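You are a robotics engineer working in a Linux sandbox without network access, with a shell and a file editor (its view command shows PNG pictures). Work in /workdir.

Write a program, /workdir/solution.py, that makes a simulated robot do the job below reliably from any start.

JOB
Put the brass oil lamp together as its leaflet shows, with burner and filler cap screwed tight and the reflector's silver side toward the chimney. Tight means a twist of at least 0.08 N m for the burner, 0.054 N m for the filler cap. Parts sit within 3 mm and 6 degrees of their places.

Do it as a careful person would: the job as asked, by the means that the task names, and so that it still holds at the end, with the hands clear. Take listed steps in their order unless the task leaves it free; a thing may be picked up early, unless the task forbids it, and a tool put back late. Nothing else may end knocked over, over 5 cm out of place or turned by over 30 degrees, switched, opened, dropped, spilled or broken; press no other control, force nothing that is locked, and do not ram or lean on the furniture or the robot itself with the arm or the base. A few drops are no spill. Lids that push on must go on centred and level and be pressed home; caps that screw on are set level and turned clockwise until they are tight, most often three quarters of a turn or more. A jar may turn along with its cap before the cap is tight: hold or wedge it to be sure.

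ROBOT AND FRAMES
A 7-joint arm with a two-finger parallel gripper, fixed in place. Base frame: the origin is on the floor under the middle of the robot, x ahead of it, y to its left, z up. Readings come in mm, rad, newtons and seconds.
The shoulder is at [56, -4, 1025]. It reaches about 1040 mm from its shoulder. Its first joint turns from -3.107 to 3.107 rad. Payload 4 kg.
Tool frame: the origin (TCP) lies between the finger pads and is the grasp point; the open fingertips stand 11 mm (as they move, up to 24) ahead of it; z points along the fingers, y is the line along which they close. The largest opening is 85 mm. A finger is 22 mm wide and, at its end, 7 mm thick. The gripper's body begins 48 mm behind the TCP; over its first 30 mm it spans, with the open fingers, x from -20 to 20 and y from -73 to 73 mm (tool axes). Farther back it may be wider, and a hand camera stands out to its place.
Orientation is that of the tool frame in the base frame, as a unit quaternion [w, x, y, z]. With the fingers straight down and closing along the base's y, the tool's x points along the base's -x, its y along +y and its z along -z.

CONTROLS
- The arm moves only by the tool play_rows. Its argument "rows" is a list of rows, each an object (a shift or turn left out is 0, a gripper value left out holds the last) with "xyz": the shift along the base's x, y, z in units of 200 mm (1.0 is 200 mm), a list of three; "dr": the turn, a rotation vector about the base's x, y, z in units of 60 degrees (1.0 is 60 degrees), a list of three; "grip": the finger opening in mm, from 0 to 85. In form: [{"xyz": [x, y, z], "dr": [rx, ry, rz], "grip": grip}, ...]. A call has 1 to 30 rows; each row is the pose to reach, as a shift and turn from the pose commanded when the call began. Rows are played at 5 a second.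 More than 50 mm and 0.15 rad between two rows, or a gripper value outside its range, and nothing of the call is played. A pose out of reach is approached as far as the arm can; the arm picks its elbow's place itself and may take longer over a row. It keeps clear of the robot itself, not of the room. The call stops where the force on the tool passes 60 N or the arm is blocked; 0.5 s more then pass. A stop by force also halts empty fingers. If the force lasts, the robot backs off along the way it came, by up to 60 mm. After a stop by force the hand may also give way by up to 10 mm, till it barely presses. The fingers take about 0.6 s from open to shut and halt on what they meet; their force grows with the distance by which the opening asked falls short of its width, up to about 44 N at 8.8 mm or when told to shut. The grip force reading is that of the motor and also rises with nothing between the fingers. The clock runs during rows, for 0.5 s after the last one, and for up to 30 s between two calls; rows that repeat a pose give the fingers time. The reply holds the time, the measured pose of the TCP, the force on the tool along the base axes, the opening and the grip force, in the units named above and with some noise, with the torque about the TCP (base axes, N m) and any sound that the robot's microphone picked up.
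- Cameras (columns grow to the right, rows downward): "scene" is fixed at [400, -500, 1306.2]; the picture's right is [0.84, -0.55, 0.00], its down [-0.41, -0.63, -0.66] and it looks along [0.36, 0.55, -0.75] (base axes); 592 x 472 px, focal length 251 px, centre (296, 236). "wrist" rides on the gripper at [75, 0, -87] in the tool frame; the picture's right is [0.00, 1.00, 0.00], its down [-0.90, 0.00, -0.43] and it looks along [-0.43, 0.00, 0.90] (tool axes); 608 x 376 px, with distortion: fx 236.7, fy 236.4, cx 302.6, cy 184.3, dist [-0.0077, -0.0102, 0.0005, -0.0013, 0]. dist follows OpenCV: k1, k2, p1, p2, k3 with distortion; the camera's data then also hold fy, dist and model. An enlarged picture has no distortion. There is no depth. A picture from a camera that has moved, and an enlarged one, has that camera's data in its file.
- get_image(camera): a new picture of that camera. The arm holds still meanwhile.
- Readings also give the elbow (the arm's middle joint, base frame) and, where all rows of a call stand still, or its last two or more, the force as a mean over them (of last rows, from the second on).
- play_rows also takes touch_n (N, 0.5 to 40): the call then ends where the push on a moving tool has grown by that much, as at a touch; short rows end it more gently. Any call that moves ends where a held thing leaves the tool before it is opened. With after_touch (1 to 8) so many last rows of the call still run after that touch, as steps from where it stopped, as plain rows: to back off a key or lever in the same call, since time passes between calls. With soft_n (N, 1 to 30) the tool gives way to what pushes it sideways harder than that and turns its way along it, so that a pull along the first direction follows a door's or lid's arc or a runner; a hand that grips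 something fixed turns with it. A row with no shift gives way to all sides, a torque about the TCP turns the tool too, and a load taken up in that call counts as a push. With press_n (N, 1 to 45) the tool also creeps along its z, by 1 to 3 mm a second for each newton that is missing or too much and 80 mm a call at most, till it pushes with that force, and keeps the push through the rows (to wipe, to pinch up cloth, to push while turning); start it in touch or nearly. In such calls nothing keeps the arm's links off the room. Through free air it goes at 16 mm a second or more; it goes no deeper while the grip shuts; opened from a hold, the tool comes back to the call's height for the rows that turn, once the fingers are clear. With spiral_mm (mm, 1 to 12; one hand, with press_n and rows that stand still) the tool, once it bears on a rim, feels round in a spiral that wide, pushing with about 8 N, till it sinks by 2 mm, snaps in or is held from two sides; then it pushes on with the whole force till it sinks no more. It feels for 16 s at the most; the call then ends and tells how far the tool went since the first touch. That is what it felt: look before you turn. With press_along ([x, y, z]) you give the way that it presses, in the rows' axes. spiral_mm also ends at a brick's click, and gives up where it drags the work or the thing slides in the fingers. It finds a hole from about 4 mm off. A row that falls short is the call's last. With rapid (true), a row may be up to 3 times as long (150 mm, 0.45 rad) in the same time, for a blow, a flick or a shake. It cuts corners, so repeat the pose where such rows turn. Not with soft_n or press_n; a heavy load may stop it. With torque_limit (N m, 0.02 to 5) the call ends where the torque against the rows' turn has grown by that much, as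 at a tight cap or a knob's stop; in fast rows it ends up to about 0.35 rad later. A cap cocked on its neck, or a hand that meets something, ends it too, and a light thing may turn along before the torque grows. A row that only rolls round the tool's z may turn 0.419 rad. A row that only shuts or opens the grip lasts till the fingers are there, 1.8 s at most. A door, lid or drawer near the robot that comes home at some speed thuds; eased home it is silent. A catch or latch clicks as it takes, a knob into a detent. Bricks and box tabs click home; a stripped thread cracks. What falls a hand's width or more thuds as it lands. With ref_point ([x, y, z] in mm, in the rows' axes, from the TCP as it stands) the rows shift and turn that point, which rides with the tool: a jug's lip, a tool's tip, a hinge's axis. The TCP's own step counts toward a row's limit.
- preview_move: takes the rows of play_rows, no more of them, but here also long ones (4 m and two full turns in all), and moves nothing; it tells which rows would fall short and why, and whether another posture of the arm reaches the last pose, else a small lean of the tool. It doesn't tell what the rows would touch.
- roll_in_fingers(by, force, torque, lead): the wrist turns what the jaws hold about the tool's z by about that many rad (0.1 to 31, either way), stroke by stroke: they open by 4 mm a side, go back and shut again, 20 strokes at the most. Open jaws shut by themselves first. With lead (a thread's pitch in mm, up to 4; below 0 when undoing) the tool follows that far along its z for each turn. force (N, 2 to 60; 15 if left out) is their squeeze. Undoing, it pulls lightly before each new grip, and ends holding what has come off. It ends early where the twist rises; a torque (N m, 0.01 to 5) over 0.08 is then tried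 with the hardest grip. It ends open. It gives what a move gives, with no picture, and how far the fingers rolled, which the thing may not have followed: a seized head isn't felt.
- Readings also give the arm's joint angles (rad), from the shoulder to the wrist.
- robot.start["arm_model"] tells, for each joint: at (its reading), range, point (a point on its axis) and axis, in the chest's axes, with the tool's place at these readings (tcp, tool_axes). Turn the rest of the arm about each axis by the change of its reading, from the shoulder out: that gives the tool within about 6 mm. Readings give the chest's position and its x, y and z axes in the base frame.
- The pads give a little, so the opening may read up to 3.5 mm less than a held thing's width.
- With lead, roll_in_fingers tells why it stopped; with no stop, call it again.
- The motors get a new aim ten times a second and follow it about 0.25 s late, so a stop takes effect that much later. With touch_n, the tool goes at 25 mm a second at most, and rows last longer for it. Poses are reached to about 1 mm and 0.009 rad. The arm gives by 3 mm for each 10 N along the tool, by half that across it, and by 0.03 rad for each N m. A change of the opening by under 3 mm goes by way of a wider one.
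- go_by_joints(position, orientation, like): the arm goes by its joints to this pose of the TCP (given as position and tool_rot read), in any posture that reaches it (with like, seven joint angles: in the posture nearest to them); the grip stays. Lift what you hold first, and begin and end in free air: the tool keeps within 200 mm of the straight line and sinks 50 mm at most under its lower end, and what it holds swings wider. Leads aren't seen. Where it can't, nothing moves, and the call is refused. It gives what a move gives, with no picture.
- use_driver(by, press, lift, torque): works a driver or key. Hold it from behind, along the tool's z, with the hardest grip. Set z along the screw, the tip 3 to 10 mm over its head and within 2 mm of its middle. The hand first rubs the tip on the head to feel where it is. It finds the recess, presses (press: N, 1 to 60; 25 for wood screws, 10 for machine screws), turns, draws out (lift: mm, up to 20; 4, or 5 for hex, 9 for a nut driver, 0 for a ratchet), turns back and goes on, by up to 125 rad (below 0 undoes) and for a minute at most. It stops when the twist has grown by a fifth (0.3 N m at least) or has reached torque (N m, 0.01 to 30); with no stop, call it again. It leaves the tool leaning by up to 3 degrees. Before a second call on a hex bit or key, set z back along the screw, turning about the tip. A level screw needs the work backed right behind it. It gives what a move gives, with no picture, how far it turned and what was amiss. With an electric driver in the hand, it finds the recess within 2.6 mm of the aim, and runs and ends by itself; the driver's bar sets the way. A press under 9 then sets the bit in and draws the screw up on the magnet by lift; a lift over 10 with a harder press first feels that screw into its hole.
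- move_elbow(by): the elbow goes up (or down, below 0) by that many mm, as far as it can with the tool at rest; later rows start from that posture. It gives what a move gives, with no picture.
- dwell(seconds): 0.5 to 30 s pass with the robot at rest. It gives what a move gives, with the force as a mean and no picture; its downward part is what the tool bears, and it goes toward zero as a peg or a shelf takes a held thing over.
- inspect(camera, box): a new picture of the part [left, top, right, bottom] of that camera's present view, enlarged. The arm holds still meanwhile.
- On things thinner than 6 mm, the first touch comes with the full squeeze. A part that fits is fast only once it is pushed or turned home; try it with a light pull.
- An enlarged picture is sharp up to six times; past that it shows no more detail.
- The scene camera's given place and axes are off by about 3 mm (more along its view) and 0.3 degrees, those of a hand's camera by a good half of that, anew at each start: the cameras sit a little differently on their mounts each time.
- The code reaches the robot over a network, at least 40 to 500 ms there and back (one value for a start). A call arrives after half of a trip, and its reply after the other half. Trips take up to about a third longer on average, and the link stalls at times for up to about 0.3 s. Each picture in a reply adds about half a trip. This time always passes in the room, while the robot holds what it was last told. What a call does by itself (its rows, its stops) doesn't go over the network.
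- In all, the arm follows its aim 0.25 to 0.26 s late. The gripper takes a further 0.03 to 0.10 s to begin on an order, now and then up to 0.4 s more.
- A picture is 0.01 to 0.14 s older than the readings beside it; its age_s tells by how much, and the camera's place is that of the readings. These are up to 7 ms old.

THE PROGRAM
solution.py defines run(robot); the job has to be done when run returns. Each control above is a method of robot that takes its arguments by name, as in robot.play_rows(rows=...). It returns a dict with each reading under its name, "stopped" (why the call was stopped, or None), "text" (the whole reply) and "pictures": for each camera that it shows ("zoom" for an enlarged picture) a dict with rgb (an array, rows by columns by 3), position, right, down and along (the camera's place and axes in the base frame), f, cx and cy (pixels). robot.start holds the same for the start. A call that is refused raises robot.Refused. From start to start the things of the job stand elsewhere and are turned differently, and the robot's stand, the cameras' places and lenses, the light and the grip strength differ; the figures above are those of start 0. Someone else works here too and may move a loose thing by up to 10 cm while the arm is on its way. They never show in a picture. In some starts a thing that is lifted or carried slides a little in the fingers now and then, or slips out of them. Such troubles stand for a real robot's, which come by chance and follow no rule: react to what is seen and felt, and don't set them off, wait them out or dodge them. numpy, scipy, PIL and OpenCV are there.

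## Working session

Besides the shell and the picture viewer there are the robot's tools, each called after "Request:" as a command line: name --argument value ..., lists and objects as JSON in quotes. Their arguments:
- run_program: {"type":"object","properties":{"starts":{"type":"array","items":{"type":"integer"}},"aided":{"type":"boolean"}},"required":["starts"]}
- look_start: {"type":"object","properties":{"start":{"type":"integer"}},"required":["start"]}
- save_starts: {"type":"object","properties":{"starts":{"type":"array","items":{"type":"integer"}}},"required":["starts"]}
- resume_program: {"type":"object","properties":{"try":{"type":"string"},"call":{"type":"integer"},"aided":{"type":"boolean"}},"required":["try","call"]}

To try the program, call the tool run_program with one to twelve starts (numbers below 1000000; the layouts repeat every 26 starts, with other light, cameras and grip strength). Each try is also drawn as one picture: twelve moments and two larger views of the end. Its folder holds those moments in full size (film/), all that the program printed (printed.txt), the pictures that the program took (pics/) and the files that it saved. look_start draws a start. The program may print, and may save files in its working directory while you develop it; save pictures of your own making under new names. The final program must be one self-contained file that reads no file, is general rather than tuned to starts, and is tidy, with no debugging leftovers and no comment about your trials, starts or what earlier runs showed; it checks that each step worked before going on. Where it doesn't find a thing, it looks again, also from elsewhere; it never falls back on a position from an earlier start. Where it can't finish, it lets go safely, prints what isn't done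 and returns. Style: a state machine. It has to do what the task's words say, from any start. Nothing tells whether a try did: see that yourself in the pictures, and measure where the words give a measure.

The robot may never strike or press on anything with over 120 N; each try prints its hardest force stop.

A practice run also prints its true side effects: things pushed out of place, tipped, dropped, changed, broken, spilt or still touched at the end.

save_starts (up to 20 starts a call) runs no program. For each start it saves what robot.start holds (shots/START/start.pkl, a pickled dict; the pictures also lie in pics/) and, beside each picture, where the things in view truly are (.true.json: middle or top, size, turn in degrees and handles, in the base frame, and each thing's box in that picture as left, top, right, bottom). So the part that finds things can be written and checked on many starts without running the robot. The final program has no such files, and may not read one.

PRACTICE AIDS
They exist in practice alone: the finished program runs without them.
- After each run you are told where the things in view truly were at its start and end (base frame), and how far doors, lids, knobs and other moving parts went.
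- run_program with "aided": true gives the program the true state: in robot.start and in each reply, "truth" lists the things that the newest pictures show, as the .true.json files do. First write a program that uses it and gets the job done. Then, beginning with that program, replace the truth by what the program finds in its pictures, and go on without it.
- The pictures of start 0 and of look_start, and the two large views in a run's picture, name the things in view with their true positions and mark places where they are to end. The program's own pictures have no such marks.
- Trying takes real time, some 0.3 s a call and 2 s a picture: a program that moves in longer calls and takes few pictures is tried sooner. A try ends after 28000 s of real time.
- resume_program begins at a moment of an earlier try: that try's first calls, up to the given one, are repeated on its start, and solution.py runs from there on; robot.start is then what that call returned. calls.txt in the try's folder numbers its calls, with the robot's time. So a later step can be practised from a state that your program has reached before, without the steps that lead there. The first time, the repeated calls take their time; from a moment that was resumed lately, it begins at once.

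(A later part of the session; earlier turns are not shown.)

```bash
cd /workdir; for f in dev/bench.py dev/b3.py dev/off.py dev/vis.py dev/log.py dev/log2.py dev/res.sh dev/lg.sh; do echo "#### $f"; cat $f; done; ls runs | tr '\n' ' '; df -h . | tail -1
```

```text
#### dev/bench.py
from off import *
import zlib
LAY={k:v[0] for k,v in pickle.load(open('/workdir/dev/layouts.pkl','rb')).items()}
def runs(pat='03[3-9]_*'):
    return [r for p in pat.split() for r in sorted(glob.glob('/workdir/runs/'+p)) if len(glob.glob(r+'/snap*.bin'))>3 and len(glob.glob(r+'/pics/*.png'))>13]
def scene(run):
    """job just after gauging, overview pictures, true poses"""
    fs,M=setup(run); k=[i for i,f in enumerate(fs) if f['tag'].startswith('GAUGE')][0]
    n=[f['call'] for f in fs[k:] if not f['tag'].startswith(('GAUGE','SURVEY'))][0]
    fs,job,w,e=snap(run,n); ps=[P(f,e.mount) for f in fs[k-8:k]]
    w.map=TableMap(ps,w.table)
    T={n:shifted(F,(w.table-740)*UP) for n,F in LAY[int(run.split('start')[1])%26].items()}
    return fs,job,w,e,ps,T
def err(name,F,G):
    m=middle_of(name); return np.linalg.norm(apply(F,m)-apply(G,m)), np.arccos(np.clip(F[:3,2]@G[:3,2],-1,1))/DEG
#### dev/b3.py
from bench import *
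import vis, multiprocessing as mp
names=sys.argv[1].split(',')
def one(run):
    out=[]; fs,M=setup(run); L=LAY[int(run.split('start')[1])%26]
    for f in fs:
        st,_,name=f['tag'].partition(' ')
        if st not in('LOCATE','PICK') or name not in names: continue
        _,job,w,e=snap(run,f['call']-1); F=w.poses[name]; mid=apply(F,middle_of(name)); line=f"{run[-11:]} {f['call']} {st[:3]} {name} t{tilt_of(F)/DEG:.0f}"
        for faint in FAINTS:
            vis.FAINT_EDGE=faint
            p=at(job,f); V=e.views(name,[p]); res={}
            for way,tilt,yaws in (('up',0,[0]),('ly',LYING[name],np.arange(0,360,10)*DEG),('ud',np.pi,[0])):
                rests=[resting(name,tilt,y,w.table) for y in yaws]; rests=[shifted(r,(mid-apply(r,middle_of(name)))*[1,1,0]) for r in rests]
                g=best_match(SHAPES[name],rests,grid(12,1.5 if way=='ly' else 1),V,1.0,SPACING[name]); g=refine(name,SHAPES[name],g,V,2)
                res[way]=(float(edge_likeness(name,SHAPES[name],g,V)),g)
            line+=' | '+' '.join(f"{v[0]:.2f}" for v in res.values())+f" e{err(name,res['up'][1],L[name])[0]:.1f}"
        out.append(line)
    return out
FAINTS=(0.008,0.03,0.08,0.2)
if __name__=='__main__':
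    with mp.Pool(2) as pool:
        for o in pool.imap(one,runs(sys.argv[2])):
            if o: print('\n'.join(o),flush=True)
#### dev/off.py
from d6 import *
import types,time,re,pickle
def make(run,mount=None):
    fs,M=setup(run); s=int(run.split('start')[1])%26
    st=pickle.load(open(f'/workdir/shots/{s}/start.pkl','rb')); w=World(); rb=types.SimpleNamespace(start=st); arm=Arm(rb,w); e=Eyes(rb,arm,w); e.mount[:]=M
    return fs,w,arm,e,Planner(arm,w)
def calibrated(run):
    fs,w,arm,e,pl=make(run)
    sv=[P(f,e.mount) for f in fs[:8]]; w.map=TableMap(sv,740.); w.poses={k:tpose(fs[8]['truth'],k) for k in SOLIDS if k in fs[8]['truth']}
    w.put('base',e.calibrate([P(f,e.mount) for f in fs[8:12]]+sv))
    return fs,w,arm,e,pl
def state(run,call):
    """world from the truth at the last picture before `call`, arm at that picture"""
    fs,w,arm,e,pl=calibrated(run); f=[f for f in fs if f['call']<=call][-1]
    w.poses={k:shifted(tpose(f['truth'],k),(w.table-740)*UP) for k in SOLIDS if k in f['truth']}; w.map.mark_clutter(w.solids())
    arm.tool=tool_of(f); arm.reply=dict(arm.reply); arm.reply['joint angles']=list(arm.reach.joints(arm.tool)); arm.gap=arm.opening=f['gap']
    return fs,w,arm,e,pl,f
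def why(arm,goal,n=4):
    s=arm.coordinates(arm.tool,near=arm.roll); en=arm.coordinates(goal); w=arm.world
    low=w.table+215 if np.linalg.norm((en-s)[:2])>70 and not arm.held else 0
    for r in itertools.islice(arm.routes(s,en,low),n):
        print(np.array(r).round(1).tolist())
        for a,b in zip(r,r[1:]):
            bad=[arm.reach.joints(t).round(2) for t in arm.leg(a,b,40,False) if not arm.reach.allows(t,-.1)]
            print('   room',round(w.clearance(arm.leg(a,b,14,False),arm.points(),(arm.held,),True,True),1),bad[:1])
def snap(run,call):
    """job restored from a snapshot, and the frames"""
    import zlib
    fs,M=setup(run); s=int(run.split('start')[1])%26
    st=pickle.load(open(f'/workdir/shots/{s}/start.pkl','rb')); job=Job(types.SimpleNamespace(start=st))
    n=max(k for k in (int(p[-7:-4]) for p in glob.glob(run+'/snap*.bin')) if k<=call)
    d=pickle.loads(zlib.decompress(open(f'{run}/snap{n:03d}.bin','rb').read())); vars(job).update(d['job']); vars(job.world).update(d['world']); vars(job.arm).update(d['arm']); job.eyes.mount[:]=d['mount']
    m=job.world.map=TableMap.__new__(TableMap); vars(m).update(d['map']); m.room=m.room.astype(float)
    m.points=np.stack(np.meshgrid(*[np.arange(a,b,m.CELL) for a,b in zip(m.LOW,m.HIGH)],[job.world.table],indexing='ij'),-1)[:,:,0]; m.mark_borders()
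    return fs,job,job.world,job.eyes
def at(job,f):
    p=P(f,job.eyes.mount); job.arm.tool=p.tool; job.arm.gap=f['gap']
    if job.arm.held: job.world.put(job.arm.held,p.tool@job.arm.in_hand)
    return p
#### dev/vis.py
import sys; sys.path.insert(0,'/workdir/dev'); sys.path.insert(0,'/workdir')
import glob as _g
for _f in sorted(_g.glob('/workdir/src/p[1-8]*.py')): exec(compile(open(_f).read(),_f,'exec'))
from data import *; from viz import cat
np.set_printoptions(precision=2,suppress=True,linewidth=200)
HH={'base':37,'cap':7.5,'burner':22.5,'wick':23.5,'dome':17,'chimney':82.5,'block':11}
def tpose(T,k):
    t=T[k]; R=rot(z=t['yaw']*DEG)
    if k=='reflector': return pose(np.array(t['centre'])+R@[0,3+np.sin(t['tilt']*DEG)*58,-58.5],R@rot(x=t['tilt']*DEG))
    p=np.array(t['centre'])-[0,0,HH[k]]
    if abs(p[2]-740)<1.1: p[2]=740
    return pose(p,R)
def tool_of(d):
    w,x,y,z=d['quat']; return pose(d['tcp'],Rotation.from_quat([x,y,z,w]).as_matrix())
def P(f,mount):
    d=pic(f); t=tool_of(d); p=Picture(d,t,mount,[(t@a,b) for a,b in finger_solids(d['gap'])]); p.d=d; return p
def draw(p,items,scale=1,gain=1.3,spacing=1.5,crop=None):
    im=np.clip(p.rgb*gain,0,255).astype(np.uint8); im=cv2.resize(im,None,fx=scale,fy=scale,interpolation=cv2.INTER_CUBIC); allq=[]
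    for name,F in items:
        pts,_=p.edges_of(SHAPES[name] if isinstance(name,str) else name,F,spacing); q=(p.project(pts)[0]+.5)*scale-.5; allq.append(q)
        for u in q:
            if abs(u).max()<5000: cv2.circle(im,(int(u[0]*16),int(u[1]*16)),10,(255,0,255),-1,cv2.LINE_AA,4)
    if crop:
        q=np.vstack(allq); lo=np.maximum(q.min(0)-crop,0).astype(int); hi=(q.max(0)+crop).astype(int); im=im[lo[1]:hi[1],lo[0]:hi[0]]
    return im
STARTS=[0,2,3,4,6,7,8,11,12,14,15,16]

NOM=pose([75,0,-87],rot(y=-25.46*DEG)@rot(z=np.pi/2))
def side_pic(n,M,off=(-.5,.37,-.7)):
    from viz import load
    d=load(n); st=pose(d['position']-off,Rotation.from_matrix(np.c_[d['right'],d['down'],d['along']]).as_matrix()); p=Picture(d,st@inv(NOM),M); p.d=d; return p

Eyes.mount=property(lambda s:s.lenses['wrist'].mount)
#### dev/log.py


# ---- development wrapper
import json as _json, time as _time
from PIL import Image as _Image
class _Logged:
    def __init__(s, robot):
        s._r=robot; s.start=robot.start; s.Refused=robot.Refused; s.n=0; s.f=open('log.txt','w'); s.tag=''; s.truth={}; s.last=robot.start; s.grip=85
        s._truth(robot.start,True)
        if len({'wrist','scene'}&set(s.start.get('pictures') or {}))<2: s.start=dict(s.start,pictures={c:s.get_image(camera=c)['pictures'][c] for c in('wrist','scene')})
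    def _truth(s,r,quiet=False):
        for t in r.get('truth') or []:
            if 'size' not in t: continue
            k=t['name'].split()[-1]; o=s.truth.get(k)
            if o and not quiet and (np.abs(np.subtract(o['centre'],t['centre'])).max()>1.5 or abs(o['tilt']-t['tilt'])>1):
                s.f.write(f"      truth {k} {t['centre']} y{t['yaw']} t{t['tilt']}\n")
            s.truth[k]=t
    def __getattr__(s,name):
        fn=getattr(s._r,name)
        def call(**kw):
            r=fn(**kw); s.n+=1
            if 'position' in r: s.last=r
            opt={k:v for k,v in kw.items() if k not in('rows','box','camera')}
            if 'rows' in kw: opt['n']=len(kw['rows']); opt['g']=round(kw['rows'][-1]['grip'],1); opt['d']=np.round(np.array(kw['rows'][-1]['xyz'])*200,1).tolist()
            known=('clock','position','tool_rot','contact_force','ft_torque','finger_gap','grasp_force','joint angles','elbow','chest position','chest axes',"joints allow a turn about the tool's z of",'mean force','stops so far')
            extra=[l[:130] for l in r['text'].split('\n') if l.split(':')[0] not in known] if name not in('inspect','get_image') else []
            s.f.write(f"{s.n} {name} {opt} t{r.get('clock')} p{r.get('position')} F{r.get('contact_force')} Tz{(r.get('ft_torque') or [0,0,None])[2]} gap{r.get('finger_gap')} gf{r.get('grasp_force')} q{np.round(r.get('joint angles',[]),1).tolist()} {extra or ''}\n")
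            s._truth(r)
            for k,p in r.get('pictures',{}).items():
                d={a:(b.tolist() if hasattr(b,'tolist') else b) for a,b in p.items() if a!='rgb'}
                d.update(tcp=s.last['position'],quat=s.last['tool_rot'],gap=s.last['finger_gap'],truth=s.truth,tag=s.tag,camera=kw.get('camera'),kind=k,call=s.n)
                _json.dump(d,open(f'v{s.n:03d}.json','w'))
            s.f.flush()
            return r
        return call
_run=run
def run(robot):
    global LOG, print
    LOG=_Logged(robot); t=_time.time(); import builtins
    def print(*a):
        builtins.print(*a); LOG.f.write('## '+' '.join(map(str,a))+'\n')
    try: _run(LOG)
    finally: print('real',round(_time.time()-t),'s, cpu',round(_time.process_time()),'calls',LOG.n); LOG.f.flush()
#### dev/log2.py


# ---- development hooks
def _hook():
    np.set_printoptions(suppress=True)
    import functools
    def rel(name, frame):
        t=LOG.truth.get(name)
        if not t: return ''
        c=np.array(t['centre']); H={'base':37,'cap':7.5,'burner':22.5,'wick':23.5,'dome':17,'chimney':82.5,'block':11,'reflector':58.5}[name]
        return 'vs truth %s'%np.round(apply(frame,[0,-3*(name=='reflector'),H])-c,1)
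    said={}
    def print(*a):
        k=str(a[:3]); said[k]=said.get(k,0)+1
        (globals()['print'] if said[k]<3 else w)(*a)
    def w(*a): LOG.f.write('## '+' '.join(map(str,a))+'\n'); LOG.f.flush()
    for st in State:
        if st is State.DONE: continue
        def wrap_(fn,st=st):
            def call(self):
                LOG.tag=f'{st.name} {self.part}'; t=_time.process_time(); tr=self.trouble
                if st is State.RECOVER: print('RECOVER',self.part,self.trouble[:40])
                w('STATE',st.name,self.part,'@%d'%LOG.n)
                if self.world.map is not None:
                    import pickle,zlib
                    m={k:v for k,v in vars(self.world.map).items() if k!='points'}; m['room']=m['room'].round().astype(np.int16)
                    j={k:(tuple(v) if k=='grasp' and v else v) for k,v in vars(self).items() if k not in('robot','world','arm','eyes','plan','overview')}
                    open('snap%03d.bin'%LOG.n,'wb').write(zlib.compress(pickle.dumps(dict(state=st.name,job=j,map=m,world={k:v for k,v in vars(self.world).items() if k!='map'},arm={k:v for k,v in vars(self.arm).items() if k in('opening','held','in_hand')},mount=self.eyes.lenses["wrist"].mount))))
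                out=fn(self)
                if self.trouble and self.trouble is not tr: print('TROUBLE',st.name,self.trouble,'->',out.name)
                if st is State.INSERT: w('short',round(self.arm.place[2]-self.plan.seated(self.part,self.arm.in_hand,self.spin)[2,3],1))
                if st is State.SCREW: w('turned',round(self.turned,1),self.tight,'Tz',self.arm.reply['ft_torque'][2])
                if st is State.LOCATE: w('grasp',np.round(np.array(self.grasp)/DEG))
                if st is State.DRAW_IN: print('DRAWN',np.round(self.world.poses['base'][:3,3]))
                if st is State.GAUGE: w('table',round(self.world.table,2),'mount',np.round(self.eyes.lenses["wrist"].mount[:3,3],2))
                if _time.process_time()-t>8: w('cpu',round(_time.process_time()-t))
                return out
            return call
        setattr(Job,st.name.lower(),wrap_(getattr(Job,st.name.lower())))
    check=Eyes.check
    def _check(self,name,pictures,reach=8.0):
        old=self.world.poses[name]; ok=check(self,name,pictures,reach); F=self.world.poses[name]
        w('check',name,ok,'%.2f'%self.rate(name,F,pictures),np.round(F[:3,3],1),'d',np.round((F-old)[:3,3],1),'yaw %.1f tilt %.1f'%(yaw_of(F)/DEG,tilt_of(F)/DEG),rel(name,F)); return ok
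    Eyes.check=_check
    find=Eyes.find
    def _find(self,name,pictures,around=None,fallen=False):
        ok=find(self,name,pictures,around,fallen); F=self.world.poses.get(name)
        w('find',name,ok,*(['%.2f'%self.rate(name,F,pictures),np.round(F[:3,3],1),'yaw %.0f tilt %.0f'%(yaw_of(F)/DEG,tilt_of(F)/DEG),rel(name,F)] if ok else []))
        if around is not None and not LOG.tag.startswith('DRAW'): print('SEARCHED',name,ok,np.round(around),np.round(F[:3,3]))
        return ok
    Eyes.find=_find
    sh=Eyes.sight_held
    def _sh(self,pictures,taken):
        old=self.arm.in_hand; r=sh(self,pictures,taken); n=self.arm.held; h=self.arm.in_hand
        w('held',n,'%.2f'%r,[round(float(edge_likeness(n,SHAPES[n],self.world.poses[n],self.views(n,[p]))),2) for p in pictures],'d',np.round((h-old)[:3,3],1),'tilt %.1f'%(tilt_of(inv(old)@h)/DEG),rel(n,self.world.poses[n]))
        if np.linalg.norm((h-old)[:3,3])>3.5: print('SLID',n,np.round((h-old)[:3,3]))
        return r
    Eyes.sight_held=_sh
    ns=Eyes.off_seat
    def _ns(self,name,pictures):
        e=ns(self,name,pictures)
        if e is None: w('off_seat',name,None)
        else: w('off_seat',name,'%.2f'%self.rate(name,self.world.seat(name)@e,pictures),np.round(e[:3,3],1),'tilt %.1f'%(tilt_of(e)/DEG))
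        return e
    Eyes.off_seat=_ns
_hook()


def restore(job,blob):
    import pickle,zlib,base64
    d=pickle.loads(zlib.decompress(base64.b64decode(blob))); vars(job).update(d['job']); vars(job.world).update(d['world']); vars(job.arm).update(d['arm']); job.eyes.lenses["wrist"].mount[:]=d["mount"]
    if job.grasp: job.grasp=Grasp(*job.grasp)
    m=job.world.map=TableMap.__new__(TableMap); vars(m).update(d['map']); m.room=m.room.astype(float)
    m.points=np.stack(np.meshgrid(*[np.arange(a,b,m.CELL) for a,b in zip(m.LOW,m.HIGH)],[job.world.table],indexing='ij'),-1)[:,:,0]
    return State[d['state']]


_load=Arm.load
def _ld(self):
    v=_load(self); LOG.f.write(f'## load {self.held} {v:.2f}\n'); return v
Arm.load=_ld
#### dev/res.sh
#!/bin/bash
# res.sh run call [extra.py]: builds solution.py to go on from a snapshot
cd /workdir; ./build.sh >/dev/null
cat >> solution.py <<X
BLOB='$(base64 -w0 runs/$1/snap$(printf %03d $2).bin)'
def _run(robot):
    job=Job(robot); job.run(restore(job,BLOB))
X
[ -n "$3" ] && cat $3 >> solution.py
python -m py_compile solution.py
#### dev/lg.sh
#!/bin/bash
# lg.sh run from to [maxlines]
sed -n "/$2/,/$3/p" /workdir/runs/$1/log.txt | grep -v "^[0-9]* inspect" | sed "s/ q\[[^]]*\]//; s/play_rows //; s/'//g; s/the force on the tool changed.*/touch/; s/ t[0-9.]* p/ p/; s/ gap.* gf[0-9.]*//; s/press_along: .0, 0, -1., //" | cut -c1-170 | head -${4:-60}
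003_start0 004_start0 005_start5 006_start0 007_start0 008_start0 009_start5 010_start5 011_start5 012_start5 013_start5 014_start5 015_start5 016_start1 017_start0 017_start11 017_start12 017_start14 017_start15 017_start16 017_start2 017_start3 017_start4 017_start6 017_start7 017_start8 018_start5 018_start9 019_start13 019_start2 019_start5 019_start9 020_start2 021_start0 021_start10 021_start13 021_start2 021_start7 021_start9 022_start2 023_start2 024_start2 025_start2 026_start0 026_start1 026_start10 026_start11 026_start12 026_start13 026_start14 026_start15 026_start3 026_start4 026_start6 026_start8 027_start16 027_start17 027_start18 027_start19 027_start2 027_start20 027_start21 027_start22 027_start23 027_start24 027_start25 027_start7 028_start20 029_start20 030_start20 031_start20 032_start26 032_start29 032_start30 032_start31 032_start34 032_start35 032_start36 032_start37 032_start38 032_start39 032_start40 032_start41 033_start0 033_start1 033_start12 033_start15 033_start18 033_start19 033_start23 033_start4 033_start5 033_start8 034_start0 034_start13 034_start16 034_start19 034_start21 034_start24 034_start5 034_start9 035_start27 035_start28 035_start32 035_start33 035_start43 035_start45 035_start47 035_start48 035_start51 035_start57 035_start65 035_start67 037_start125 039_start42 039_start44 039_start46 039_start49 039_start50 039_start52 039_start55 039_start56 039_start60 039_start61 039_start62 039_start63 /dev/vda        252G  2.9G   79G   4% /
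```

```bash
cd /workdir; cat /tmp/dome.txt | head -120; wc -l /tmp/dome.txt
```

```text
035_start27 200 LOC dome t0 | 0.63 0.58 0.68 e2.3 | 0.63 0.46 0.50 e3.1 | 0.51 0.40 0.30 e3.2 | 0.35 0.24 0.14 e3.2
035_start27 203 PIC dome t0 | 0.56 0.59 0.63 e2.8 | 0.57 0.50 0.50 e3.3 | 0.47 0.34 0.34 e3.3 | 0.31 0.19 0.18 e3.3
035_start28 210 LOC dome t0 | 0.68 0.62 0.55 e1.1 | 0.63 0.48 0.47 e1.1 | 0.51 0.29 0.33 e1.1 | 0.35 0.16 0.17 e1.1
035_start28 213 PIC dome t0 | 0.55 0.59 0.51 e2.5 | 0.55 0.48 0.44 e1.3 | 0.46 0.39 0.34 e1.3 | 0.30 0.22 0.20 e1.3
035_start32 270 LOC dome t0 | 0.71 0.60 0.67 e2.1 | 0.66 0.51 0.53 e2.1 | 0.52 0.36 0.35 e2.1 | 0.31 0.17 0.17 e2.0
035_start32 275 PIC dome t0 | 0.58 0.59 0.55 e2.0 | 0.53 0.47 0.47 e2.0 | 0.42 0.27 0.34 e2.0 | 0.26 0.16 0.19 e2.1
035_start33 226 LOC dome t0 | 0.63 0.59 0.62 e1.4 | 0.59 0.48 0.53 e1.4 | 0.48 0.29 0.36 e1.3 | 0.33 0.15 0.18 e1.1
035_start33 230 PIC dome t0 | 0.61 0.57 0.59 e1.4 | 0.58 0.46 0.48 e1.4 | 0.44 0.26 0.33 e1.3 | 0.27 0.18 0.18 e1.3
035_start43 211 LOC dome t0 | 0.69 0.56 0.65 e2.7 | 0.65 0.47 0.52 e2.8 | 0.57 0.39 0.38 e2.8 | 0.39 0.20 0.22 e2.6
035_start43 216 PIC dome t0 | 0.61 0.55 0.59 e3.0 | 0.58 0.48 0.45 e3.0 | 0.52 0.32 0.34 e3.0 | 0.36 0.27 0.22 e2.9
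035_start45 202 LOC dome t0 | 0.70 0.57 0.60 e3.6 | 0.66 0.49 0.49 e3.6 | 0.58 0.38 0.35 e3.6 | 0.45 0.27 0.18 e3.7
035_start45 208 PIC dome t0 | 0.68 0.56 0.53 e3.5 | 0.66 0.47 0.44 e3.5 | 0.59 0.34 0.31 e3.6 | 0.42 0.22 0.20 e3.7
035_start47 231 LOC dome t0 | 0.66 0.62 0.62 e3.2 | 0.59 0.48 0.52 e2.7 | 0.46 0.36 0.32 e2.6 | 0.31 0.17 0.19 e2.7
035_start47 235 PIC dome t0 | 0.56 0.57 0.59 e4.0 | 0.60 0.45 0.48 e2.9 | 0.48 0.30 0.31 e2.8 | 0.29 0.21 0.16 e2.8
035_start48 232 LOC dome t0 | 0.74 0.62 0.59 e1.3 | 0.69 0.51 0.52 e1.4 | 0.57 0.34 0.34 e1.4 | 0.32 0.19 0.23 e2.2
035_start48 236 PIC dome t0 | 0.66 0.61 0.60 e1.4 | 0.68 0.45 0.49 e1.7 | 0.56 0.27 0.34 e1.7 | 0.34 0.20 0.19 e1.7
035_start51 215 LOC dome t0 | 0.73 0.62 0.68 e3.2 | 0.69 0.48 0.52 e3.2 | 0.56 0.33 0.34 e3.3 | 0.37 0.19 0.15 e3.3
035_start51 218 PIC dome t0 | 0.52 0.56 0.61 e2.5 | 0.46 0.46 0.52 e2.5 | 0.46 0.29 0.35 e3.2 | 0.27 0.20 0.17 e3.2
035_start57 206 LOC dome t0 | 0.67 0.55 0.65 e0.9 | 0.60 0.45 0.49 e0.9 | 0.47 0.29 0.30 e1.1 | 0.31 0.15 0.13 e1.2
035_start57 214 PIC dome t0 | 0.59 0.50 0.57 e0.9 | 0.54 0.48 0.49 e0.8 | 0.39 0.36 0.35 e0.9 | 0.23 0.17 0.19 e0.9
035_start65 226 LOC dome t0 | 0.72 0.63 0.70 e2.5 | 0.68 0.50 0.55 e2.5 | 0.52 0.34 0.42 e2.2 | 0.34 0.21 0.21 e2.2
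035_start65 230 PIC dome t0 | 0.62 0.59 0.59 e2.6 | 0.59 0.51 0.50 e2.6 | 0.50 0.38 0.35 e2.5 | 0.31 0.18 0.17 e2.6
035_start67 214 LOC dome t0 | 0.67 0.64 0.69 e1.9 | 0.60 0.51 0.54 e1.9 | 0.47 0.28 0.32 e1.9 | 0.31 0.16 0.13 e1.9
035_start67 221 PIC dome t0 | 0.47 0.53 0.55 e2.4 | 0.53 0.43 0.45 e1.8 | 0.42 0.31 0.34 e1.8 | 0.25 0.18 0.18 e1.8
039_start42 212 LOC dome t0 | 0.71 0.62 0.60 e1.1 | 0.66 0.47 0.54 e1.1 | 0.50 0.38 0.37 e1.2 | 0.32 0.19 0.18 e1.2
039_start42 219 PIC dome t0 | 0.61 0.60 0.58 e1.4 | 0.57 0.50 0.52 e1.4 | 0.45 0.33 0.37 e1.3 | 0.26 0.15 0.23 e1.3
039_start44 269 LOC dome t0 | 0.69 0.62 0.73 e2.8 | 0.63 0.49 0.63 e2.8 | 0.52 0.28 0.44 e2.8 | 0.35 0.19 0.21 e2.8
039_start44 275 PIC dome t0 | 0.64 0.53 0.63 e3.1 | 0.58 0.48 0.53 e3.1 | 0.42 0.35 0.36 e2.4 | 0.23 0.23 0.17 e1.7
039_start46 221 LOC dome t0 | 0.63 0.56 0.63 e2.1 | 0.57 0.44 0.49 e2.1 | 0.44 0.29 0.30 e2.2 | 0.30 0.14 0.13 e2.2
039_start46 226 PIC dome t0 | 0.56 0.54 0.62 e1.6 | 0.52 0.43 0.49 e1.5 | 0.42 0.30 0.33 e1.5 | 0.24 0.16 0.17 e1.4
039_start49 233 LOC dome t0 | 0.67 0.63 0.69 e1.1 | 0.63 0.51 0.53 e1.1 | 0.54 0.35 0.36 e1.1 | 0.38 0.23 0.18 e1.2
039_start49 236 PIC dome t0 | 0.60 0.57 0.63 e2.3 | 0.58 0.49 0.52 e1.4 | 0.50 0.35 0.35 e1.4 | 0.34 0.19 0.20 e1.4
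039_start49 268 LOC dome t0 | 0.75 0.63 0.73 e7.0 | 0.71 0.52 0.57 e7.0 | 0.59 0.37 0.38 e6.5 | 0.41 0.21 0.19 e6.4
039_start49 272 PIC dome t0 | 0.50 0.50 0.62 e7.6 | 0.43 0.46 0.53 e7.5 | 0.36 0.34 0.38 e7.8 | 0.24 0.21 0.22 e7.9
039_start50 202 LOC dome t0 | 0.71 0.57 0.59 e0.8 | 0.65 0.48 0.48 e0.8 | 0.55 0.29 0.30 e0.8 | 0.38 0.17 0.15 e0.8
039_start50 205 PIC dome t0 | 0.66 0.52 0.59 e0.7 | 0.62 0.43 0.50 e0.7 | 0.53 0.29 0.33 e0.7 | 0.35 0.20 0.17 e0.7
039_start52 221 LOC dome t91 | 0.61 0.64 0.63 e3.4 | 0.54 0.53 0.50 e3.4 | 0.43 0.32 0.32 e3.2 | 0.23 0.16 0.14 e2.9
039_start52 224 LOC dome t90 | 0.67 0.62 0.63 e3.9 | 0.56 0.52 0.51 e3.4 | 0.44 0.32 0.32 e3.1 | 0.27 0.17 0.14 e3.1
039_start52 228 PIC dome t90 | 0.72 0.56 0.59 e3.1 | 0.67 0.49 0.47 e3.1 | 0.54 0.32 0.33 e3.2 | 0.35 0.20 0.17 e3.2
039_start52 233 LOC dome t90 | 0.64 0.57 0.63 e3.0 | 0.58 0.53 0.51 e3.1 | 0.44 0.32 0.32 e3.1 | 0.26 0.16 0.14 e3.1
039_start52 238 PIC dome t89 | 0.72 0.56 0.60 e3.3 | 0.66 0.43 0.51 e3.3 | 0.54 0.31 0.33 e3.3 | 0.34 0.13 0.16 e3.1
039_start52 243 LOC dome t89 | 0.64 0.66 0.64 e3.3 | 0.56 0.54 0.52 e3.3 | 0.43 0.35 0.32 e3.2 | 0.26 0.16 0.14 e3.2
039_start52 248 PIC dome t87 | 0.70 0.59 0.58 e3.4 | 0.65 0.46 0.48 e3.4 | 0.53 0.28 0.32 e3.4 | 0.33 0.13 0.16 e3.3
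039_start52 253 LOC dome t87 | 0.65 0.58 0.62 e3.5 | 0.60 0.54 0.51 e3.4 | 0.45 0.35 0.32 e3.4 | 0.27 0.17 0.14 e3.4
039_start52 257 PIC dome t85 | 0.72 0.57 0.57 e3.2 | 0.68 0.45 0.49 e3.2 | 0.54 0.27 0.33 e3.2 | 0.34 0.14 0.16 e3.2
039_start52 262 LOC dome t85 | 0.66 0.58 0.61 e3.1 | 0.60 0.51 0.51 e3.1 | 0.45 0.36 0.33 e3.1 | 0.27 0.17 0.14 e3.1
039_start52 265 PIC dome t84 | 0.70 0.57 0.62 e3.4 | 0.65 0.49 0.50 e3.4 | 0.52 0.28 0.33 e3.4 | 0.32 0.12 0.16 e3.3
039_start52 270 LOC dome t83 | 0.64 0.54 0.63 e3.3 | 0.60 0.51 0.51 e3.2 | 0.47 0.33 0.30 e3.1 | 0.28 0.16 0.14 e3.1
039_start52 273 PIC dome t84 | 0.66 0.62 0.60 e3.5 | 0.61 0.49 0.49 e3.5 | 0.50 0.28 0.32 e3.5 | 0.31 0.15 0.15 e3.5
039_start52 278 LOC dome t85 | 0.67 0.59 0.65 e2.5 | 0.62 0.52 0.53 e2.6 | 0.47 0.36 0.34 e2.7 | 0.28 0.18 0.15 e2.7
039_start52 283 PIC dome t85 | 0.69 0.61 0.59 e3.2 | 0.64 0.44 0.48 e3.2 | 0.50 0.30 0.31 e3.2 | 0.31 0.13 0.15 e3.2
039_start52 288 LOC dome t86 | 0.68 0.60 0.63 e3.3 | 0.62 0.53 0.50 e3.3 | 0.46 0.35 0.33 e3.3 | 0.27 0.17 0.15 e3.3
039_start52 291 PIC dome t86 | 0.69 0.56 0.58 e3.2 | 0.64 0.52 0.49 e3.2 | 0.51 0.32 0.31 e3.2 | 0.30 0.13 0.15 e3.1
039_start52 296 LOC dome t88 | 0.67 0.57 0.62 e3.7 | 0.62 0.52 0.51 e3.6 | 0.47 0.33 0.33 e3.6 | 0.26 0.15 0.15 e3.6
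039_start52 302 PIC dome t87 | 0.69 0.62 0.57 e3.1 | 0.64 0.50 0.45 e3.1 | 0.52 0.28 0.33 e3.1 | 0.32 0.14 0.16 e3.1
039_start52 307 LOC dome t88 | 0.68 0.59 0.63 e3.4 | 0.62 0.50 0.50 e3.4 | 0.47 0.33 0.33 e3.4 | 0.28 0.15 0.15 e3.3
039_start52 312 PIC dome t87 | 0.66 0.59 0.57 e3.3 | 0.61 0.50 0.48 e3.3 | 0.50 0.30 0.30 e3.2 | 0.31 0.13 0.16 e3.2
039_start52 317 LOC dome t87 | 0.68 0.63 0.64 e3.0 | 0.60 0.53 0.53 e3.0 | 0.46 0.32 0.33 e2.9 | 0.27 0.17 0.14 e2.9
039_start52 322 PIC dome t87 | 0.68 0.61 0.59 e2.9 | 0.64 0.49 0.49 e2.9 | 0.51 0.30 0.31 e2.8 | 0.31 0.14 0.14 e2.8
039_start52 366 LOC dome t180 | 0.44 0.59 0.78 e41.4 | 0.38 0.54 0.76 e41.6 | 0.30 0.36 0.64 e39.4 | 0.23 0.23 0.40 e40.9
039_start52 370 PIC dome t180 | 0.51 0.67 0.77 e47.5 | 0.36 0.61 0.68 e48.6 | 0.23 0.47 0.60 e39.0 | 0.17 0.28 0.42 e38.9
039_start56 236 LOC dome t180 | 0.72 0.65 0.69 e2.9 | 0.67 0.53 0.59 e2.9 | 0.53 0.30 0.40 e2.9 | 0.34 0.14 0.19 e2.9
039_start56 239 LOC dome t180 | 0.60 0.64 0.69 e4.5 | 0.52 0.54 0.56 e4.5 | 0.47 0.31 0.40 e3.1 | 0.33 0.14 0.20 e3.2
039_start56 242 PIC dome t180 | 0.74 0.68 0.74 e3.4 | 0.71 0.56 0.62 e3.4 | 0.59 0.42 0.39 e3.4 | 0.39 0.22 0.17 e3.4
039_start56 247 LOC dome t180 | 0.68 0.64 0.67 e2.8 | 0.62 0.55 0.58 e3.0 | 0.49 0.31 0.41 e3.0 | 0.32 0.15 0.20 e2.9
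039_start56 250 PIC dome t180 | 0.76 0.69 0.72 e3.3 | 0.71 0.56 0.56 e3.3 | 0.58 0.40 0.37 e3.3 | 0.38 0.20 0.16 e3.3
039_start56 281 LOC dome t180 | 0.74 0.64 0.62 e19.5 | 0.66 0.50 0.56 e19.6 | 0.56 0.31 0.40 e19.4 | 0.38 0.16 0.22 e19.3
039_start56 286 PIC dome t180 | 0.73 0.64 0.69 e19.8 | 0.67 0.53 0.62 e19.8 | 0.57 0.40 0.43 e19.8 | 0.39 0.25 0.20 e19.7
039_start56 323 LOC dome t90 | 0.33 0.77 0.46 e81.8 | 0.29 0.69 0.39 e82.6 | 0.21 0.51 0.28 e83.9 | 0.13 0.28 0.16 e84.7
039_start56 327 PIC dome t90 | 0.32 0.72 0.43 e80.9 | 0.26 0.64 0.39 e82.8 | 0.21 0.31 0.26 e86.6 | 0.13 0.22 0.15 e86.6
039_start56 366 LOC dome t180 | 0.76 0.61 0.68 e80.2 | 0.70 0.52 0.57 e80.4 | 0.55 0.33 0.43 e80.4 | 0.37 0.14 0.23 e80.4
039_start56 371 PIC dome t180 | 0.70 0.66 0.67 e80.6 | 0.64 0.57 0.59 e80.4 | 0.55 0.34 0.40 e80.5 | 0.38 0.25 0.20 e80.4
039_start56 402 LOC dome t180 | 0.78 0.65 0.68 e61.6 | 0.71 0.50 0.58 e61.6 | 0.55 0.34 0.39 e61.6 | 0.35 0.12 0.18 e61.8
039_start56 406 PIC dome t180 | 0.76 0.65 0.71 e62.2 | 0.71 0.55 0.60 e62.2 | 0.59 0.39 0.39 e62.3 | 0.39 0.22 0.17 e62.3
039_start56 436 LOC dome t0 | 0.58 0.60 0.59 e98.3 | 0.51 0.51 0.50 e98.3 | 0.45 0.31 0.30 e98.2 | 0.29 0.20 0.13 e98.5
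039_start56 441 PIC dome t0 | 0.53 0.59 0.55 e102.1 | 0.57 0.47 0.42 e99.0 | 0.47 0.31 0.31 e98.9 | 0.30 0.20 0.15 e98.9
039_start56 447 LOC dome t0 | 0.56 0.60 0.61 e98.1 | 0.56 0.48 0.50 e98.8 | 0.39 0.32 0.29 e96.8 | 0.30 0.21 0.18 e98.8
039_start56 452 PIC dome t0 | 0.62 0.50 0.53 e100.7 | 0.59 0.45 0.45 e99.0 | 0.47 0.33 0.31 e98.7 | 0.30 0.19 0.17 e98.6
039_start60 238 LOC dome t0 | 0.66 0.64 0.61 e3.0 | 0.57 0.48 0.50 e3.1 | 0.51 0.30 0.30 e3.9 | 0.25 0.14 0.13 e4.6
039_start60 241 PIC dome t0 | 0.57 0.57 0.58 e4.8 | 0.59 0.44 0.46 e3.8 | 0.46 0.31 0.29 e3.8 | 0.28 0.16 0.16 e3.9
039_start61 208 LOC dome t0 | 0.67 0.56 0.58 e1.0 | 0.61 0.50 0.46 e0.9 | 0.50 0.34 0.32 e0.9 | 0.34 0.16 0.16 e0.9
039_start61 211 PIC dome t0 | 0.59 0.46 0.58 e2.8 | 0.62 0.39 0.52 e1.2 | 0.52 0.28 0.37 e1.3 | 0.32 0.15 0.22 e1.3
039_start62 218 LOC dome t0 | 0.71 0.60 0.65 e4.5 | 0.59 0.48 0.49 e4.5 | 0.40 0.33 0.30 e4.6 | 0.26 0.15 0.15 e4.6
039_start62 221 PIC dome t0 | 0.58 0.56 0.55 e4.3 | 0.54 0.46 0.46 e4.3 | 0.42 0.26 0.33 e4.3 | 0.26 0.18 0.19 e4.4
039_start63 214 LOC dome t0 | 0.65 0.61 0.64 e1.0 | 0.60 0.48 0.50 e0.9 | 0.47 0.29 0.28 e1.0 | 0.31 0.15 0.12 e1.0
039_start63 217 PIC dome t0 | 0.56 0.59 0.59 e0.6 | 0.48 0.49 0.47 e0.6 | 0.37 0.31 0.32 e0.7 | 0.24 0.13 0.17 e0.4
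86 /tmp/dome.txt
```

```bash
cd /workdir/dev; time OMP_NUM_THREADS=1 python b3.py cap '039_start55 039_start52 035_* 034_*' > /tmp/cap.txt; cat /tmp/cap.txt
```

```text
039_start55 38 LOC cap t0 | 0.74 0.50 0.52 e2.7 | 0.72 0.41 0.50 e2.7 | 0.64 0.38 0.44 e2.7 | 0.43 0.24 0.30 e2.7
039_start55 43 PIC cap t0 | 0.70 0.57 0.46 e2.5 | 0.69 0.54 0.47 e2.5 | 0.66 0.44 0.43 e2.5 | 0.53 0.29 0.32 e2.5
039_start55 77 LOC cap t0 | 0.56 0.52 0.80 e46.1 | 0.55 0.49 0.79 e46.7 | 0.50 0.42 0.76 e46.6 | 0.35 0.28 0.62 e46.6
039_start55 85 PIC cap t0 | 0.60 0.46 0.79 e46.0 | 0.58 0.44 0.78 e46.7 | 0.48 0.37 0.75 e46.8 | 0.32 0.29 0.62 e46.8
039_start55 90 LOC cap t0 | 0.57 0.52 0.80 e44.2 | 0.53 0.50 0.80 e44.0 | 0.48 0.44 0.77 e46.7 | 0.29 0.32 0.62 e47.0
039_start55 96 PIC cap t0 | 0.56 0.41 0.79 e46.0 | 0.56 0.42 0.79 e46.9 | 0.47 0.39 0.76 e46.9 | 0.31 0.30 0.61 e46.1
039_start55 101 LOC cap t0 | 0.59 0.48 0.79 e44.6 | 0.55 0.46 0.79 e47.1 | 0.48 0.39 0.76 e47.1 | 0.34 0.28 0.62 e47.1
039_start55 107 PIC cap t0 | 0.58 0.56 0.78 e46.8 | 0.57 0.53 0.78 e47.7 | 0.48 0.37 0.75 e46.8 | 0.35 0.29 0.61 e46.9
039_start55 112 LOC cap t0 | 0.58 0.53 0.80 e46.3 | 0.57 0.50 0.80 e47.4 | 0.49 0.43 0.76 e46.7 | 0.36 0.31 0.63 e46.7
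039_start55 137 LOC cap t0 | 0.59 0.46 0.80 e44.8 | 0.54 0.41 0.79 e47.1 | 0.49 0.40 0.76 e47.1 | 0.36 0.29 0.61 e47.1
039_start55 162 LOC cap t0 | 0.54 0.50 0.79 e45.3 | 0.57 0.44 0.78 e47.3 | 0.49 0.39 0.75 e47.3 | 0.30 0.27 0.61 e47.7
039_start55 167 PIC cap t0 | 0.65 0.44 0.79 e48.9 | 0.59 0.41 0.78 e48.9 | 0.51 0.38 0.75 e46.7 | 0.36 0.30 0.62 e46.7
039_start55 172 LOC cap t0 | 0.59 0.52 0.80 e44.4 | 0.54 0.49 0.79 e46.8 | 0.48 0.44 0.76 e46.8 | 0.35 0.34 0.62 e46.8
039_start55 201 LOC cap t0 | 0.55 0.47 0.79 e45.0 | 0.49 0.41 0.79 e45.0 | 0.48 0.38 0.75 e46.8 | 0.34 0.28 0.61 e46.8
039_start55 206 PIC cap t0 | 0.64 0.42 0.78 e46.8 | 0.58 0.54 0.78 e46.7 | 0.49 0.38 0.75 e46.7 | 0.35 0.29 0.61 e46.8
039_start55 211 LOC cap t0 | 0.52 0.46 0.79 e45.1 | 0.57 0.43 0.79 e47.5 | 0.48 0.45 0.75 e46.9 | 0.34 0.33 0.62 e46.9
039_start55 238 LOC cap t0 | 0.46 0.54 0.80 e45.2 | 0.55 0.50 0.79 e47.1 | 0.49 0.45 0.76 e47.0 | 0.36 0.33 0.62 e47.0
039_start55 241 PIC cap t0 | 0.57 0.44 0.79 e47.3 | 0.59 0.56 0.78 e46.7 | 0.51 0.38 0.75 e46.7 | 0.33 0.31 0.61 e46.9
039_start55 246 LOC cap t0 | 0.53 0.52 0.79 e45.0 | 0.55 0.50 0.79 e47.1 | 0.50 0.45 0.76 e47.2 | 0.37 0.33 0.61 e47.1
039_start55 272 LOC cap t0 | 0.55 0.50 0.80 e46.2 | 0.55 0.48 0.79 e46.5 | 0.49 0.41 0.76 e46.5 | 0.31 0.27 0.62 e46.7
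039_start55 275 PIC cap t0 | 0.56 0.47 0.79 e49.1 | 0.56 0.44 0.78 e47.0 | 0.47 0.37 0.76 e47.0 | 0.32 0.30 0.62 e47.0
039_start55 280 LOC cap t0 | 0.50 0.51 0.80 e44.9 | 0.54 0.49 0.79 e46.9 | 0.48 0.44 0.76 e46.9 | 0.35 0.29 0.62 e46.9
039_start52 37 LOC cap t0 | 0.71 0.56 0.55 e0.6 | 0.69 0.49 0.52 e0.6 | 0.61 0.38 0.46 e0.7 | 0.42 0.28 0.33 e0.7
039_start52 41 PIC cap t0 | 0.68 0.64 0.51 e0.9 | 0.67 0.60 0.47 e0.9 | 0.63 0.50 0.46 e0.9 | 0.51 0.34 0.30 e0.9
035_start27 36 LOC cap t0 | 0.71 0.53 0.47 e1.4 | 0.69 0.43 0.51 e1.4 | 0.63 0.38 0.47 e1.4 | 0.43 0.21 0.34 e1.5
035_start27 39 PIC cap t0 | 0.71 0.61 0.55 e1.5 | 0.69 0.58 0.51 e1.5 | 0.66 0.47 0.44 e1.6 | 0.52 0.35 0.33 e1.5
035_start28 38 LOC cap t0 | 0.76 0.50 0.62 e2.0 | 0.73 0.43 0.57 e2.0 | 0.67 0.41 0.47 e2.0 | 0.50 0.28 0.35 e2.0
035_start28 41 PIC cap t0 | 0.73 0.60 0.50 e2.1 | 0.72 0.57 0.48 e2.1 | 0.69 0.49 0.45 e2.1 | 0.56 0.31 0.35 e2.0
035_start32 38 LOC cap t0 | 0.69 0.53 0.54 e0.8 | 0.68 0.42 0.53 e0.6 | 0.64 0.37 0.48 e0.5 | 0.46 0.31 0.35 e0.5
035_start32 41 PIC cap t0 | 0.27 0.38 0.28 e14.2 | 0.19 0.43 0.16 e8.9 | 0.13 0.42 0.04 e9.3 | 0.00 0.29 0.02 e10.7
035_start32 46 LOC cap t0 | 0.03 0.04 0.04 e12.4 | 0.00 0.01 0.01 e13.5 | 0.00 0.00 0.00 e13.6 | 0.00 0.00 0.00 e13.6
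035_start32 74 LOC cap t0 | 0.73 0.48 0.53 e63.1 | 0.68 0.52 0.53 e62.6 | 0.64 0.39 0.48 e63.0 | 0.46 0.30 0.36 e63.0
035_start32 78 PIC cap t0 | 0.71 0.62 0.54 e63.0 | 0.70 0.60 0.50 e63.1 | 0.67 0.53 0.45 e63.2 | 0.54 0.37 0.35 e63.2
035_start33 38 LOC cap t0 | 0.69 0.60 0.51 e0.8 | 0.68 0.50 0.49 e0.8 | 0.60 0.43 0.45 e0.8 | 0.41 0.31 0.33 e0.8
035_start33 41 PIC cap t0 | 0.68 0.59 0.51 e0.7 | 0.67 0.60 0.49 e0.7 | 0.63 0.54 0.42 e0.7 | 0.51 0.39 0.33 e0.7
035_start43 37 LOC cap t0 | 0.74 0.52 0.54 e1.0 | 0.71 0.42 0.51 e1.1 | 0.64 0.42 0.47 e1.1 | 0.44 0.27 0.33 e1.1
035_start43 40 PIC cap t0 | 0.68 0.64 0.51 e1.0 | 0.67 0.61 0.48 e1.0 | 0.63 0.53 0.43 e1.0 | 0.51 0.35 0.32 e1.0
035_start45 38 LOC cap t0 | 0.75 0.49 0.59 e2.3 | 0.73 0.44 0.52 e2.3 | 0.66 0.38 0.47 e2.4 | 0.46 0.21 0.34 e2.4
035_start45 42 PIC cap t0 | 0.69 0.60 0.53 e2.4 | 0.69 0.55 0.49 e2.4 | 0.66 0.46 0.44 e2.4 | 0.53 0.31 0.33 e2.4
035_start47 39 LOC cap t0 | 0.71 0.48 0.61 e0.7 | 0.70 0.48 0.53 e0.7 | 0.66 0.41 0.47 e0.7 | 0.52 0.25 0.34 e0.6
035_start47 47 PIC cap t0 | 0.72 0.56 0.54 e0.6 | 0.72 0.53 0.51 e0.6 | 0.69 0.44 0.45 e0.6 | 0.57 0.29 0.35 e0.6
035_start48 38 LOC cap t0 | 0.76 0.49 0.62 e1.0 | 0.75 0.43 0.57 e1.0 | 0.69 0.38 0.49 e1.0 | 0.48 0.25 0.30 e1.0
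035_start48 41 PIC cap t0 | 0.72 0.64 0.49 e1.1 | 0.71 0.58 0.48 e1.1 | 0.69 0.50 0.45 e1.2 | 0.56 0.32 0.35 e1.3
035_start51 39 LOC cap t0 | 0.74 0.49 0.60 e3.9 | 0.72 0.44 0.57 e3.9 | 0.63 0.28 0.49 e3.9 | 0.41 0.20 0.34 e3.9
035_start51 44 PIC cap t0 | 0.73 0.52 0.54 e3.5 | 0.73 0.52 0.53 e3.5 | 0.69 0.43 0.44 e3.5 | 0.54 0.12 0.33 e3.5
035_start57 37 LOC cap t0 | 0.69 0.50 0.61 e2.3 | 0.69 0.43 0.54 e2.2 | 0.62 0.30 0.49 e2.2 | 0.45 0.32 0.34 e2.2
035_start57 40 PIC cap t0 | 0.65 0.56 0.46 e1.8 | 0.65 0.57 0.46 e1.8 | 0.62 0.50 0.44 e1.8 | 0.52 0.38 0.36 e1.8
035_start65 38 LOC cap t0 | 0.71 0.56 0.50 e1.9 | 0.70 0.48 0.51 e1.9 | 0.63 0.39 0.48 e1.9 | 0.46 0.31 0.34 e1.9
035_start65 42 PIC cap t0 | 0.70 0.62 0.52 e1.9 | 0.70 0.58 0.49 e1.9 | 0.67 0.47 0.45 e1.9 | 0.56 0.33 0.36 e1.9
035_start67 39 LOC cap t0 | 0.72 0.55 0.49 e2.9 | 0.69 0.47 0.43 e2.9 | 0.63 0.36 0.49 e2.9 | 0.46 0.26 0.37 e3.0
035_start67 44 PIC cap t0 | 0.71 0.60 0.54 e2.7 | 0.70 0.57 0.50 e2.7 | 0.66 0.51 0.45 e2.7 | 0.54 0.39 0.36 e2.8
/034_start0 200 LOC cap t0 | 0.70 0.51 0.53 e1.4 | 0.69 0.46 0.52 e1.3 | 0.61 0.38 0.47 e1.4 | 0.43 0.23 0.33 e1.4
/034_start0 204 PIC cap t0 | 0.61 0.60 0.54 e1.8 | 0.64 0.61 0.52 e1.4 | 0.63 0.51 0.44 e1.2 | 0.51 0.35 0.32 e1.2
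/034_start0 212 PIC cap t0 | 0.81 0.50 0.68 e2.9 | 0.78 0.44 0.62 e2.9 | 0.66 0.39 0.45 e2.9 | 0.36 0.21 0.25 e2.9
/034_start0 217 LOC cap t0 | 0.68 0.54 0.54 e3.0 | 0.68 0.45 0.51 e2.9 | 0.62 0.35 0.48 e2.9 | 0.44 0.20 0.34 e2.8
/034_start0 221 PIC cap t0 | 0.69 0.60 0.54 e2.8 | 0.69 0.57 0.53 e2.9 | 0.65 0.48 0.45 e2.9 | 0.53 0.26 0.33 e2.9
/034_start0 229 PIC cap t0 | 0.80 0.54 0.65 e2.0 | 0.77 0.42 0.58 e2.0 | 0.65 0.37 0.43 e2.0 | 0.35 0.19 0.23 e2.0
034_start16 135 LOC cap t0 | 0.73 0.52 0.59 e2.2 | 0.72 0.44 0.54 e2.3 | 0.66 0.34 0.49 e2.3 | 0.47 0.19 0.31 e2.1
034_start16 142 PIC cap t0 | 0.71 0.63 0.55 e2.4 | 0.69 0.56 0.53 e2.4 | 0.66 0.48 0.46 e2.4 | 0.53 0.32 0.32 e2.4
034_start16 150 PIC cap t0 | 0.79 0.44 0.71 e6.6 | 0.76 0.41 0.62 e6.6 | 0.66 0.37 0.51 e6.6 | 0.38 0.22 0.28 e6.6
034_start16 154 LOC cap t0 | 0.73 0.56 0.55 e6.3 | 0.72 0.50 0.54 e6.3 | 0.66 0.40 0.47 e6.3 | 0.47 0.25 0.34 e6.3
034_start16 157 PIC cap t0 | 0.68 0.63 0.50 e6.3 | 0.67 0.58 0.48 e6.3 | 0.64 0.49 0.44 e6.3 | 0.53 0.33 0.33 e6.3
034_start16 165 PIC cap t0 | 0.81 0.50 0.70 e6.2 | 0.78 0.45 0.62 e6.2 | 0.67 0.37 0.49 e6.2 | 0.38 0.19 0.27 e6.1
034_start19 121 LOC cap t0 | 0.75 0.56 0.58 e2.6 | 0.73 0.50 0.50 e2.6 | 0.65 0.42 0.46 e2.6 | 0.45 0.26 0.34 e2.6
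034_start19 125 PIC cap t0 | 0.69 0.60 0.49 e2.9 | 0.68 0.54 0.46 e2.9 | 0.65 0.43 0.43 e2.8 | 0.53 0.34 0.34 e2.8
034_start19 133 PIC cap t0 | 0.77 0.49 0.64 e2.5 | 0.75 0.45 0.61 e2.5 | 0.64 0.36 0.49 e2.5 | 0.36 0.22 0.27 e2.4
034_start19 137 LOC cap t0 | 0.74 0.53 0.55 e2.1 | 0.73 0.44 0.48 e2.1 | 0.65 0.33 0.47 e2.1 | 0.45 0.23 0.33 e2.1
034_start19 141 PIC cap t0 | 0.69 0.61 0.54 e2.5 | 0.68 0.57 0.46 e2.5 | 0.65 0.50 0.43 e2.5 | 0.54 0.34 0.33 e2.3
034_start19 149 PIC cap t0 | 0.78 0.47 0.67 e2.8 | 0.76 0.41 0.59 e2.8 | 0.65 0.38 0.49 e2.8 | 0.37 0.22 0.27 e2.8
034_start21 145 LOC cap t0 | 0.72 0.55 0.55 e0.6 | 0.71 0.51 0.54 e0.7 | 0.65 0.43 0.51 e0.6 | 0.45 0.18 0.38 e0.6
034_start21 148 PIC cap t0 | 0.73 0.58 0.56 e0.7 | 0.72 0.55 0.55 e0.7 | 0.69 0.47 0.51 e0.7 | 0.56 0.33 0.38 e0.7
034_start21 156 PIC cap t0 | 0.82 0.50 0.68 e0.7 | 0.79 0.45 0.60 e0.7 | 0.65 0.36 0.45 e0.7 | 0.34 0.20 0.26 e0.7
034_start21 160 LOC cap t0 | 0.69 0.53 0.56 e0.8 | 0.69 0.47 0.55 e0.8 | 0.65 0.36 0.52 e0.8 | 0.47 0.29 0.37 e0.8
034_start21 163 PIC cap t0 | 0.72 0.62 0.53 e0.9 | 0.72 0.60 0.50 e0.9 | 0.69 0.52 0.47 e0.9 | 0.57 0.35 0.38 e0.9
034_start21 171 PIC cap t0 | 0.80 0.47 0.68 e0.5 | 0.76 0.43 0.60 e0.5 | 0.63 0.37 0.49 e0.5 | 0.34 0.21 0.26 e0.6
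034_start24 162 LOC cap t0 | 0.68 0.57 0.52 e0.5 | 0.67 0.49 0.53 e0.3 | 0.63 0.39 0.48 e0.7 | 0.42 0.27 0.33 e0.7
034_start24 165 PIC cap t0 | 0.32 0.48 0.18 e14.1 | 0.21 0.44 0.16 e8.9 | 0.14 0.39 0.09 e8.3 | 0.06 0.27 0.07 e10.2
034_start24 169 LOC cap t0 | 0.09 0.14 0.09 e15.4 | 0.01 0.03 0.01 e14.4 | 0.00 0.00 0.00 e14.4 | 0.00 0.00 0.00 e17.7
/034_start5 145 LOC cap t0 | 0.69 0.54 0.59 e2.1 | 0.67 0.51 0.52 e2.1 | 0.62 0.41 0.47 e2.1 | 0.45 0.32 0.36 e2.1
/034_start5 148 PIC cap t0 | 0.69 0.59 0.49 e2.1 | 0.68 0.53 0.48 e2.1 | 0.64 0.53 0.46 e2.1 | 0.54 0.39 0.36 e2.1
/034_start5 156 PIC cap t0 | 0.82 0.37 0.69 e1.7 | 0.80 0.47 0.61 e1.7 | 0.67 0.41 0.46 e1.7 | 0.36 0.24 0.26 e1.7
/034_start5 160 LOC cap t0 | 0.70 0.52 0.60 e2.2 | 0.69 0.51 0.51 e2.2 | 0.63 0.42 0.48 e2.2 | 0.46 0.29 0.36 e2.2
/034_start5 164 PIC cap t0 | 0.68 0.63 0.50 e1.9 | 0.67 0.58 0.51 e1.9 | 0.64 0.52 0.45 e1.9 | 0.54 0.37 0.36 e1.9
/034_start5 172 PIC cap t0 | 0.82 0.52 0.68 e3.9 | 0.79 0.47 0.59 e3.9 | 0.67 0.42 0.48 e3.9 | 0.37 0.24 0.26 e3.9
/034_start9 156 LOC cap t0 | 0.73 0.54 0.53 e0.8 | 0.71 0.50 0.52 e0.8 | 0.63 0.40 0.47 e0.8 | 0.44 0.26 0.34 e0.7
/034_start9 161 PIC cap t0 | 0.69 0.64 0.51 e0.4 | 0.68 0.61 0.47 e0.4 | 0.64 0.50 0.43 e0.6 | 0.51 0.28 0.32 e0.6
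/034_start9 169 PIC cap t0 | 0.79 0.46 0.66 e1.2 | 0.77 0.44 0.58 e1.2 | 0.65 0.34 0.46 e1.2 | 0.36 0.21 0.24 e1.1
/034_start9 173 LOC cap t0 | 0.74 0.54 0.50 e0.9 | 0.71 0.47 0.53 e0.8 | 0.63 0.37 0.48 e0.8 | 0.43 0.26 0.32 e0.8
/034_start9 177 PIC cap t0 | 0.69 0.65 0.51 e1.0 | 0.68 0.60 0.49 e1.0 | 0.64 0.49 0.44 e0.9 | 0.51 0.30 0.32 e0.9
/034_start9 185 PIC cap t0 | 0.78 0.50 0.64 e2.5 | 0.76 0.47 0.58 e2.5 | 0.65 0.35 0.49 e2.4 | 0.37 0.18 0.27 e2.4
real	1m0.491s
user	1m51.850s
sys	0m1.013s
```

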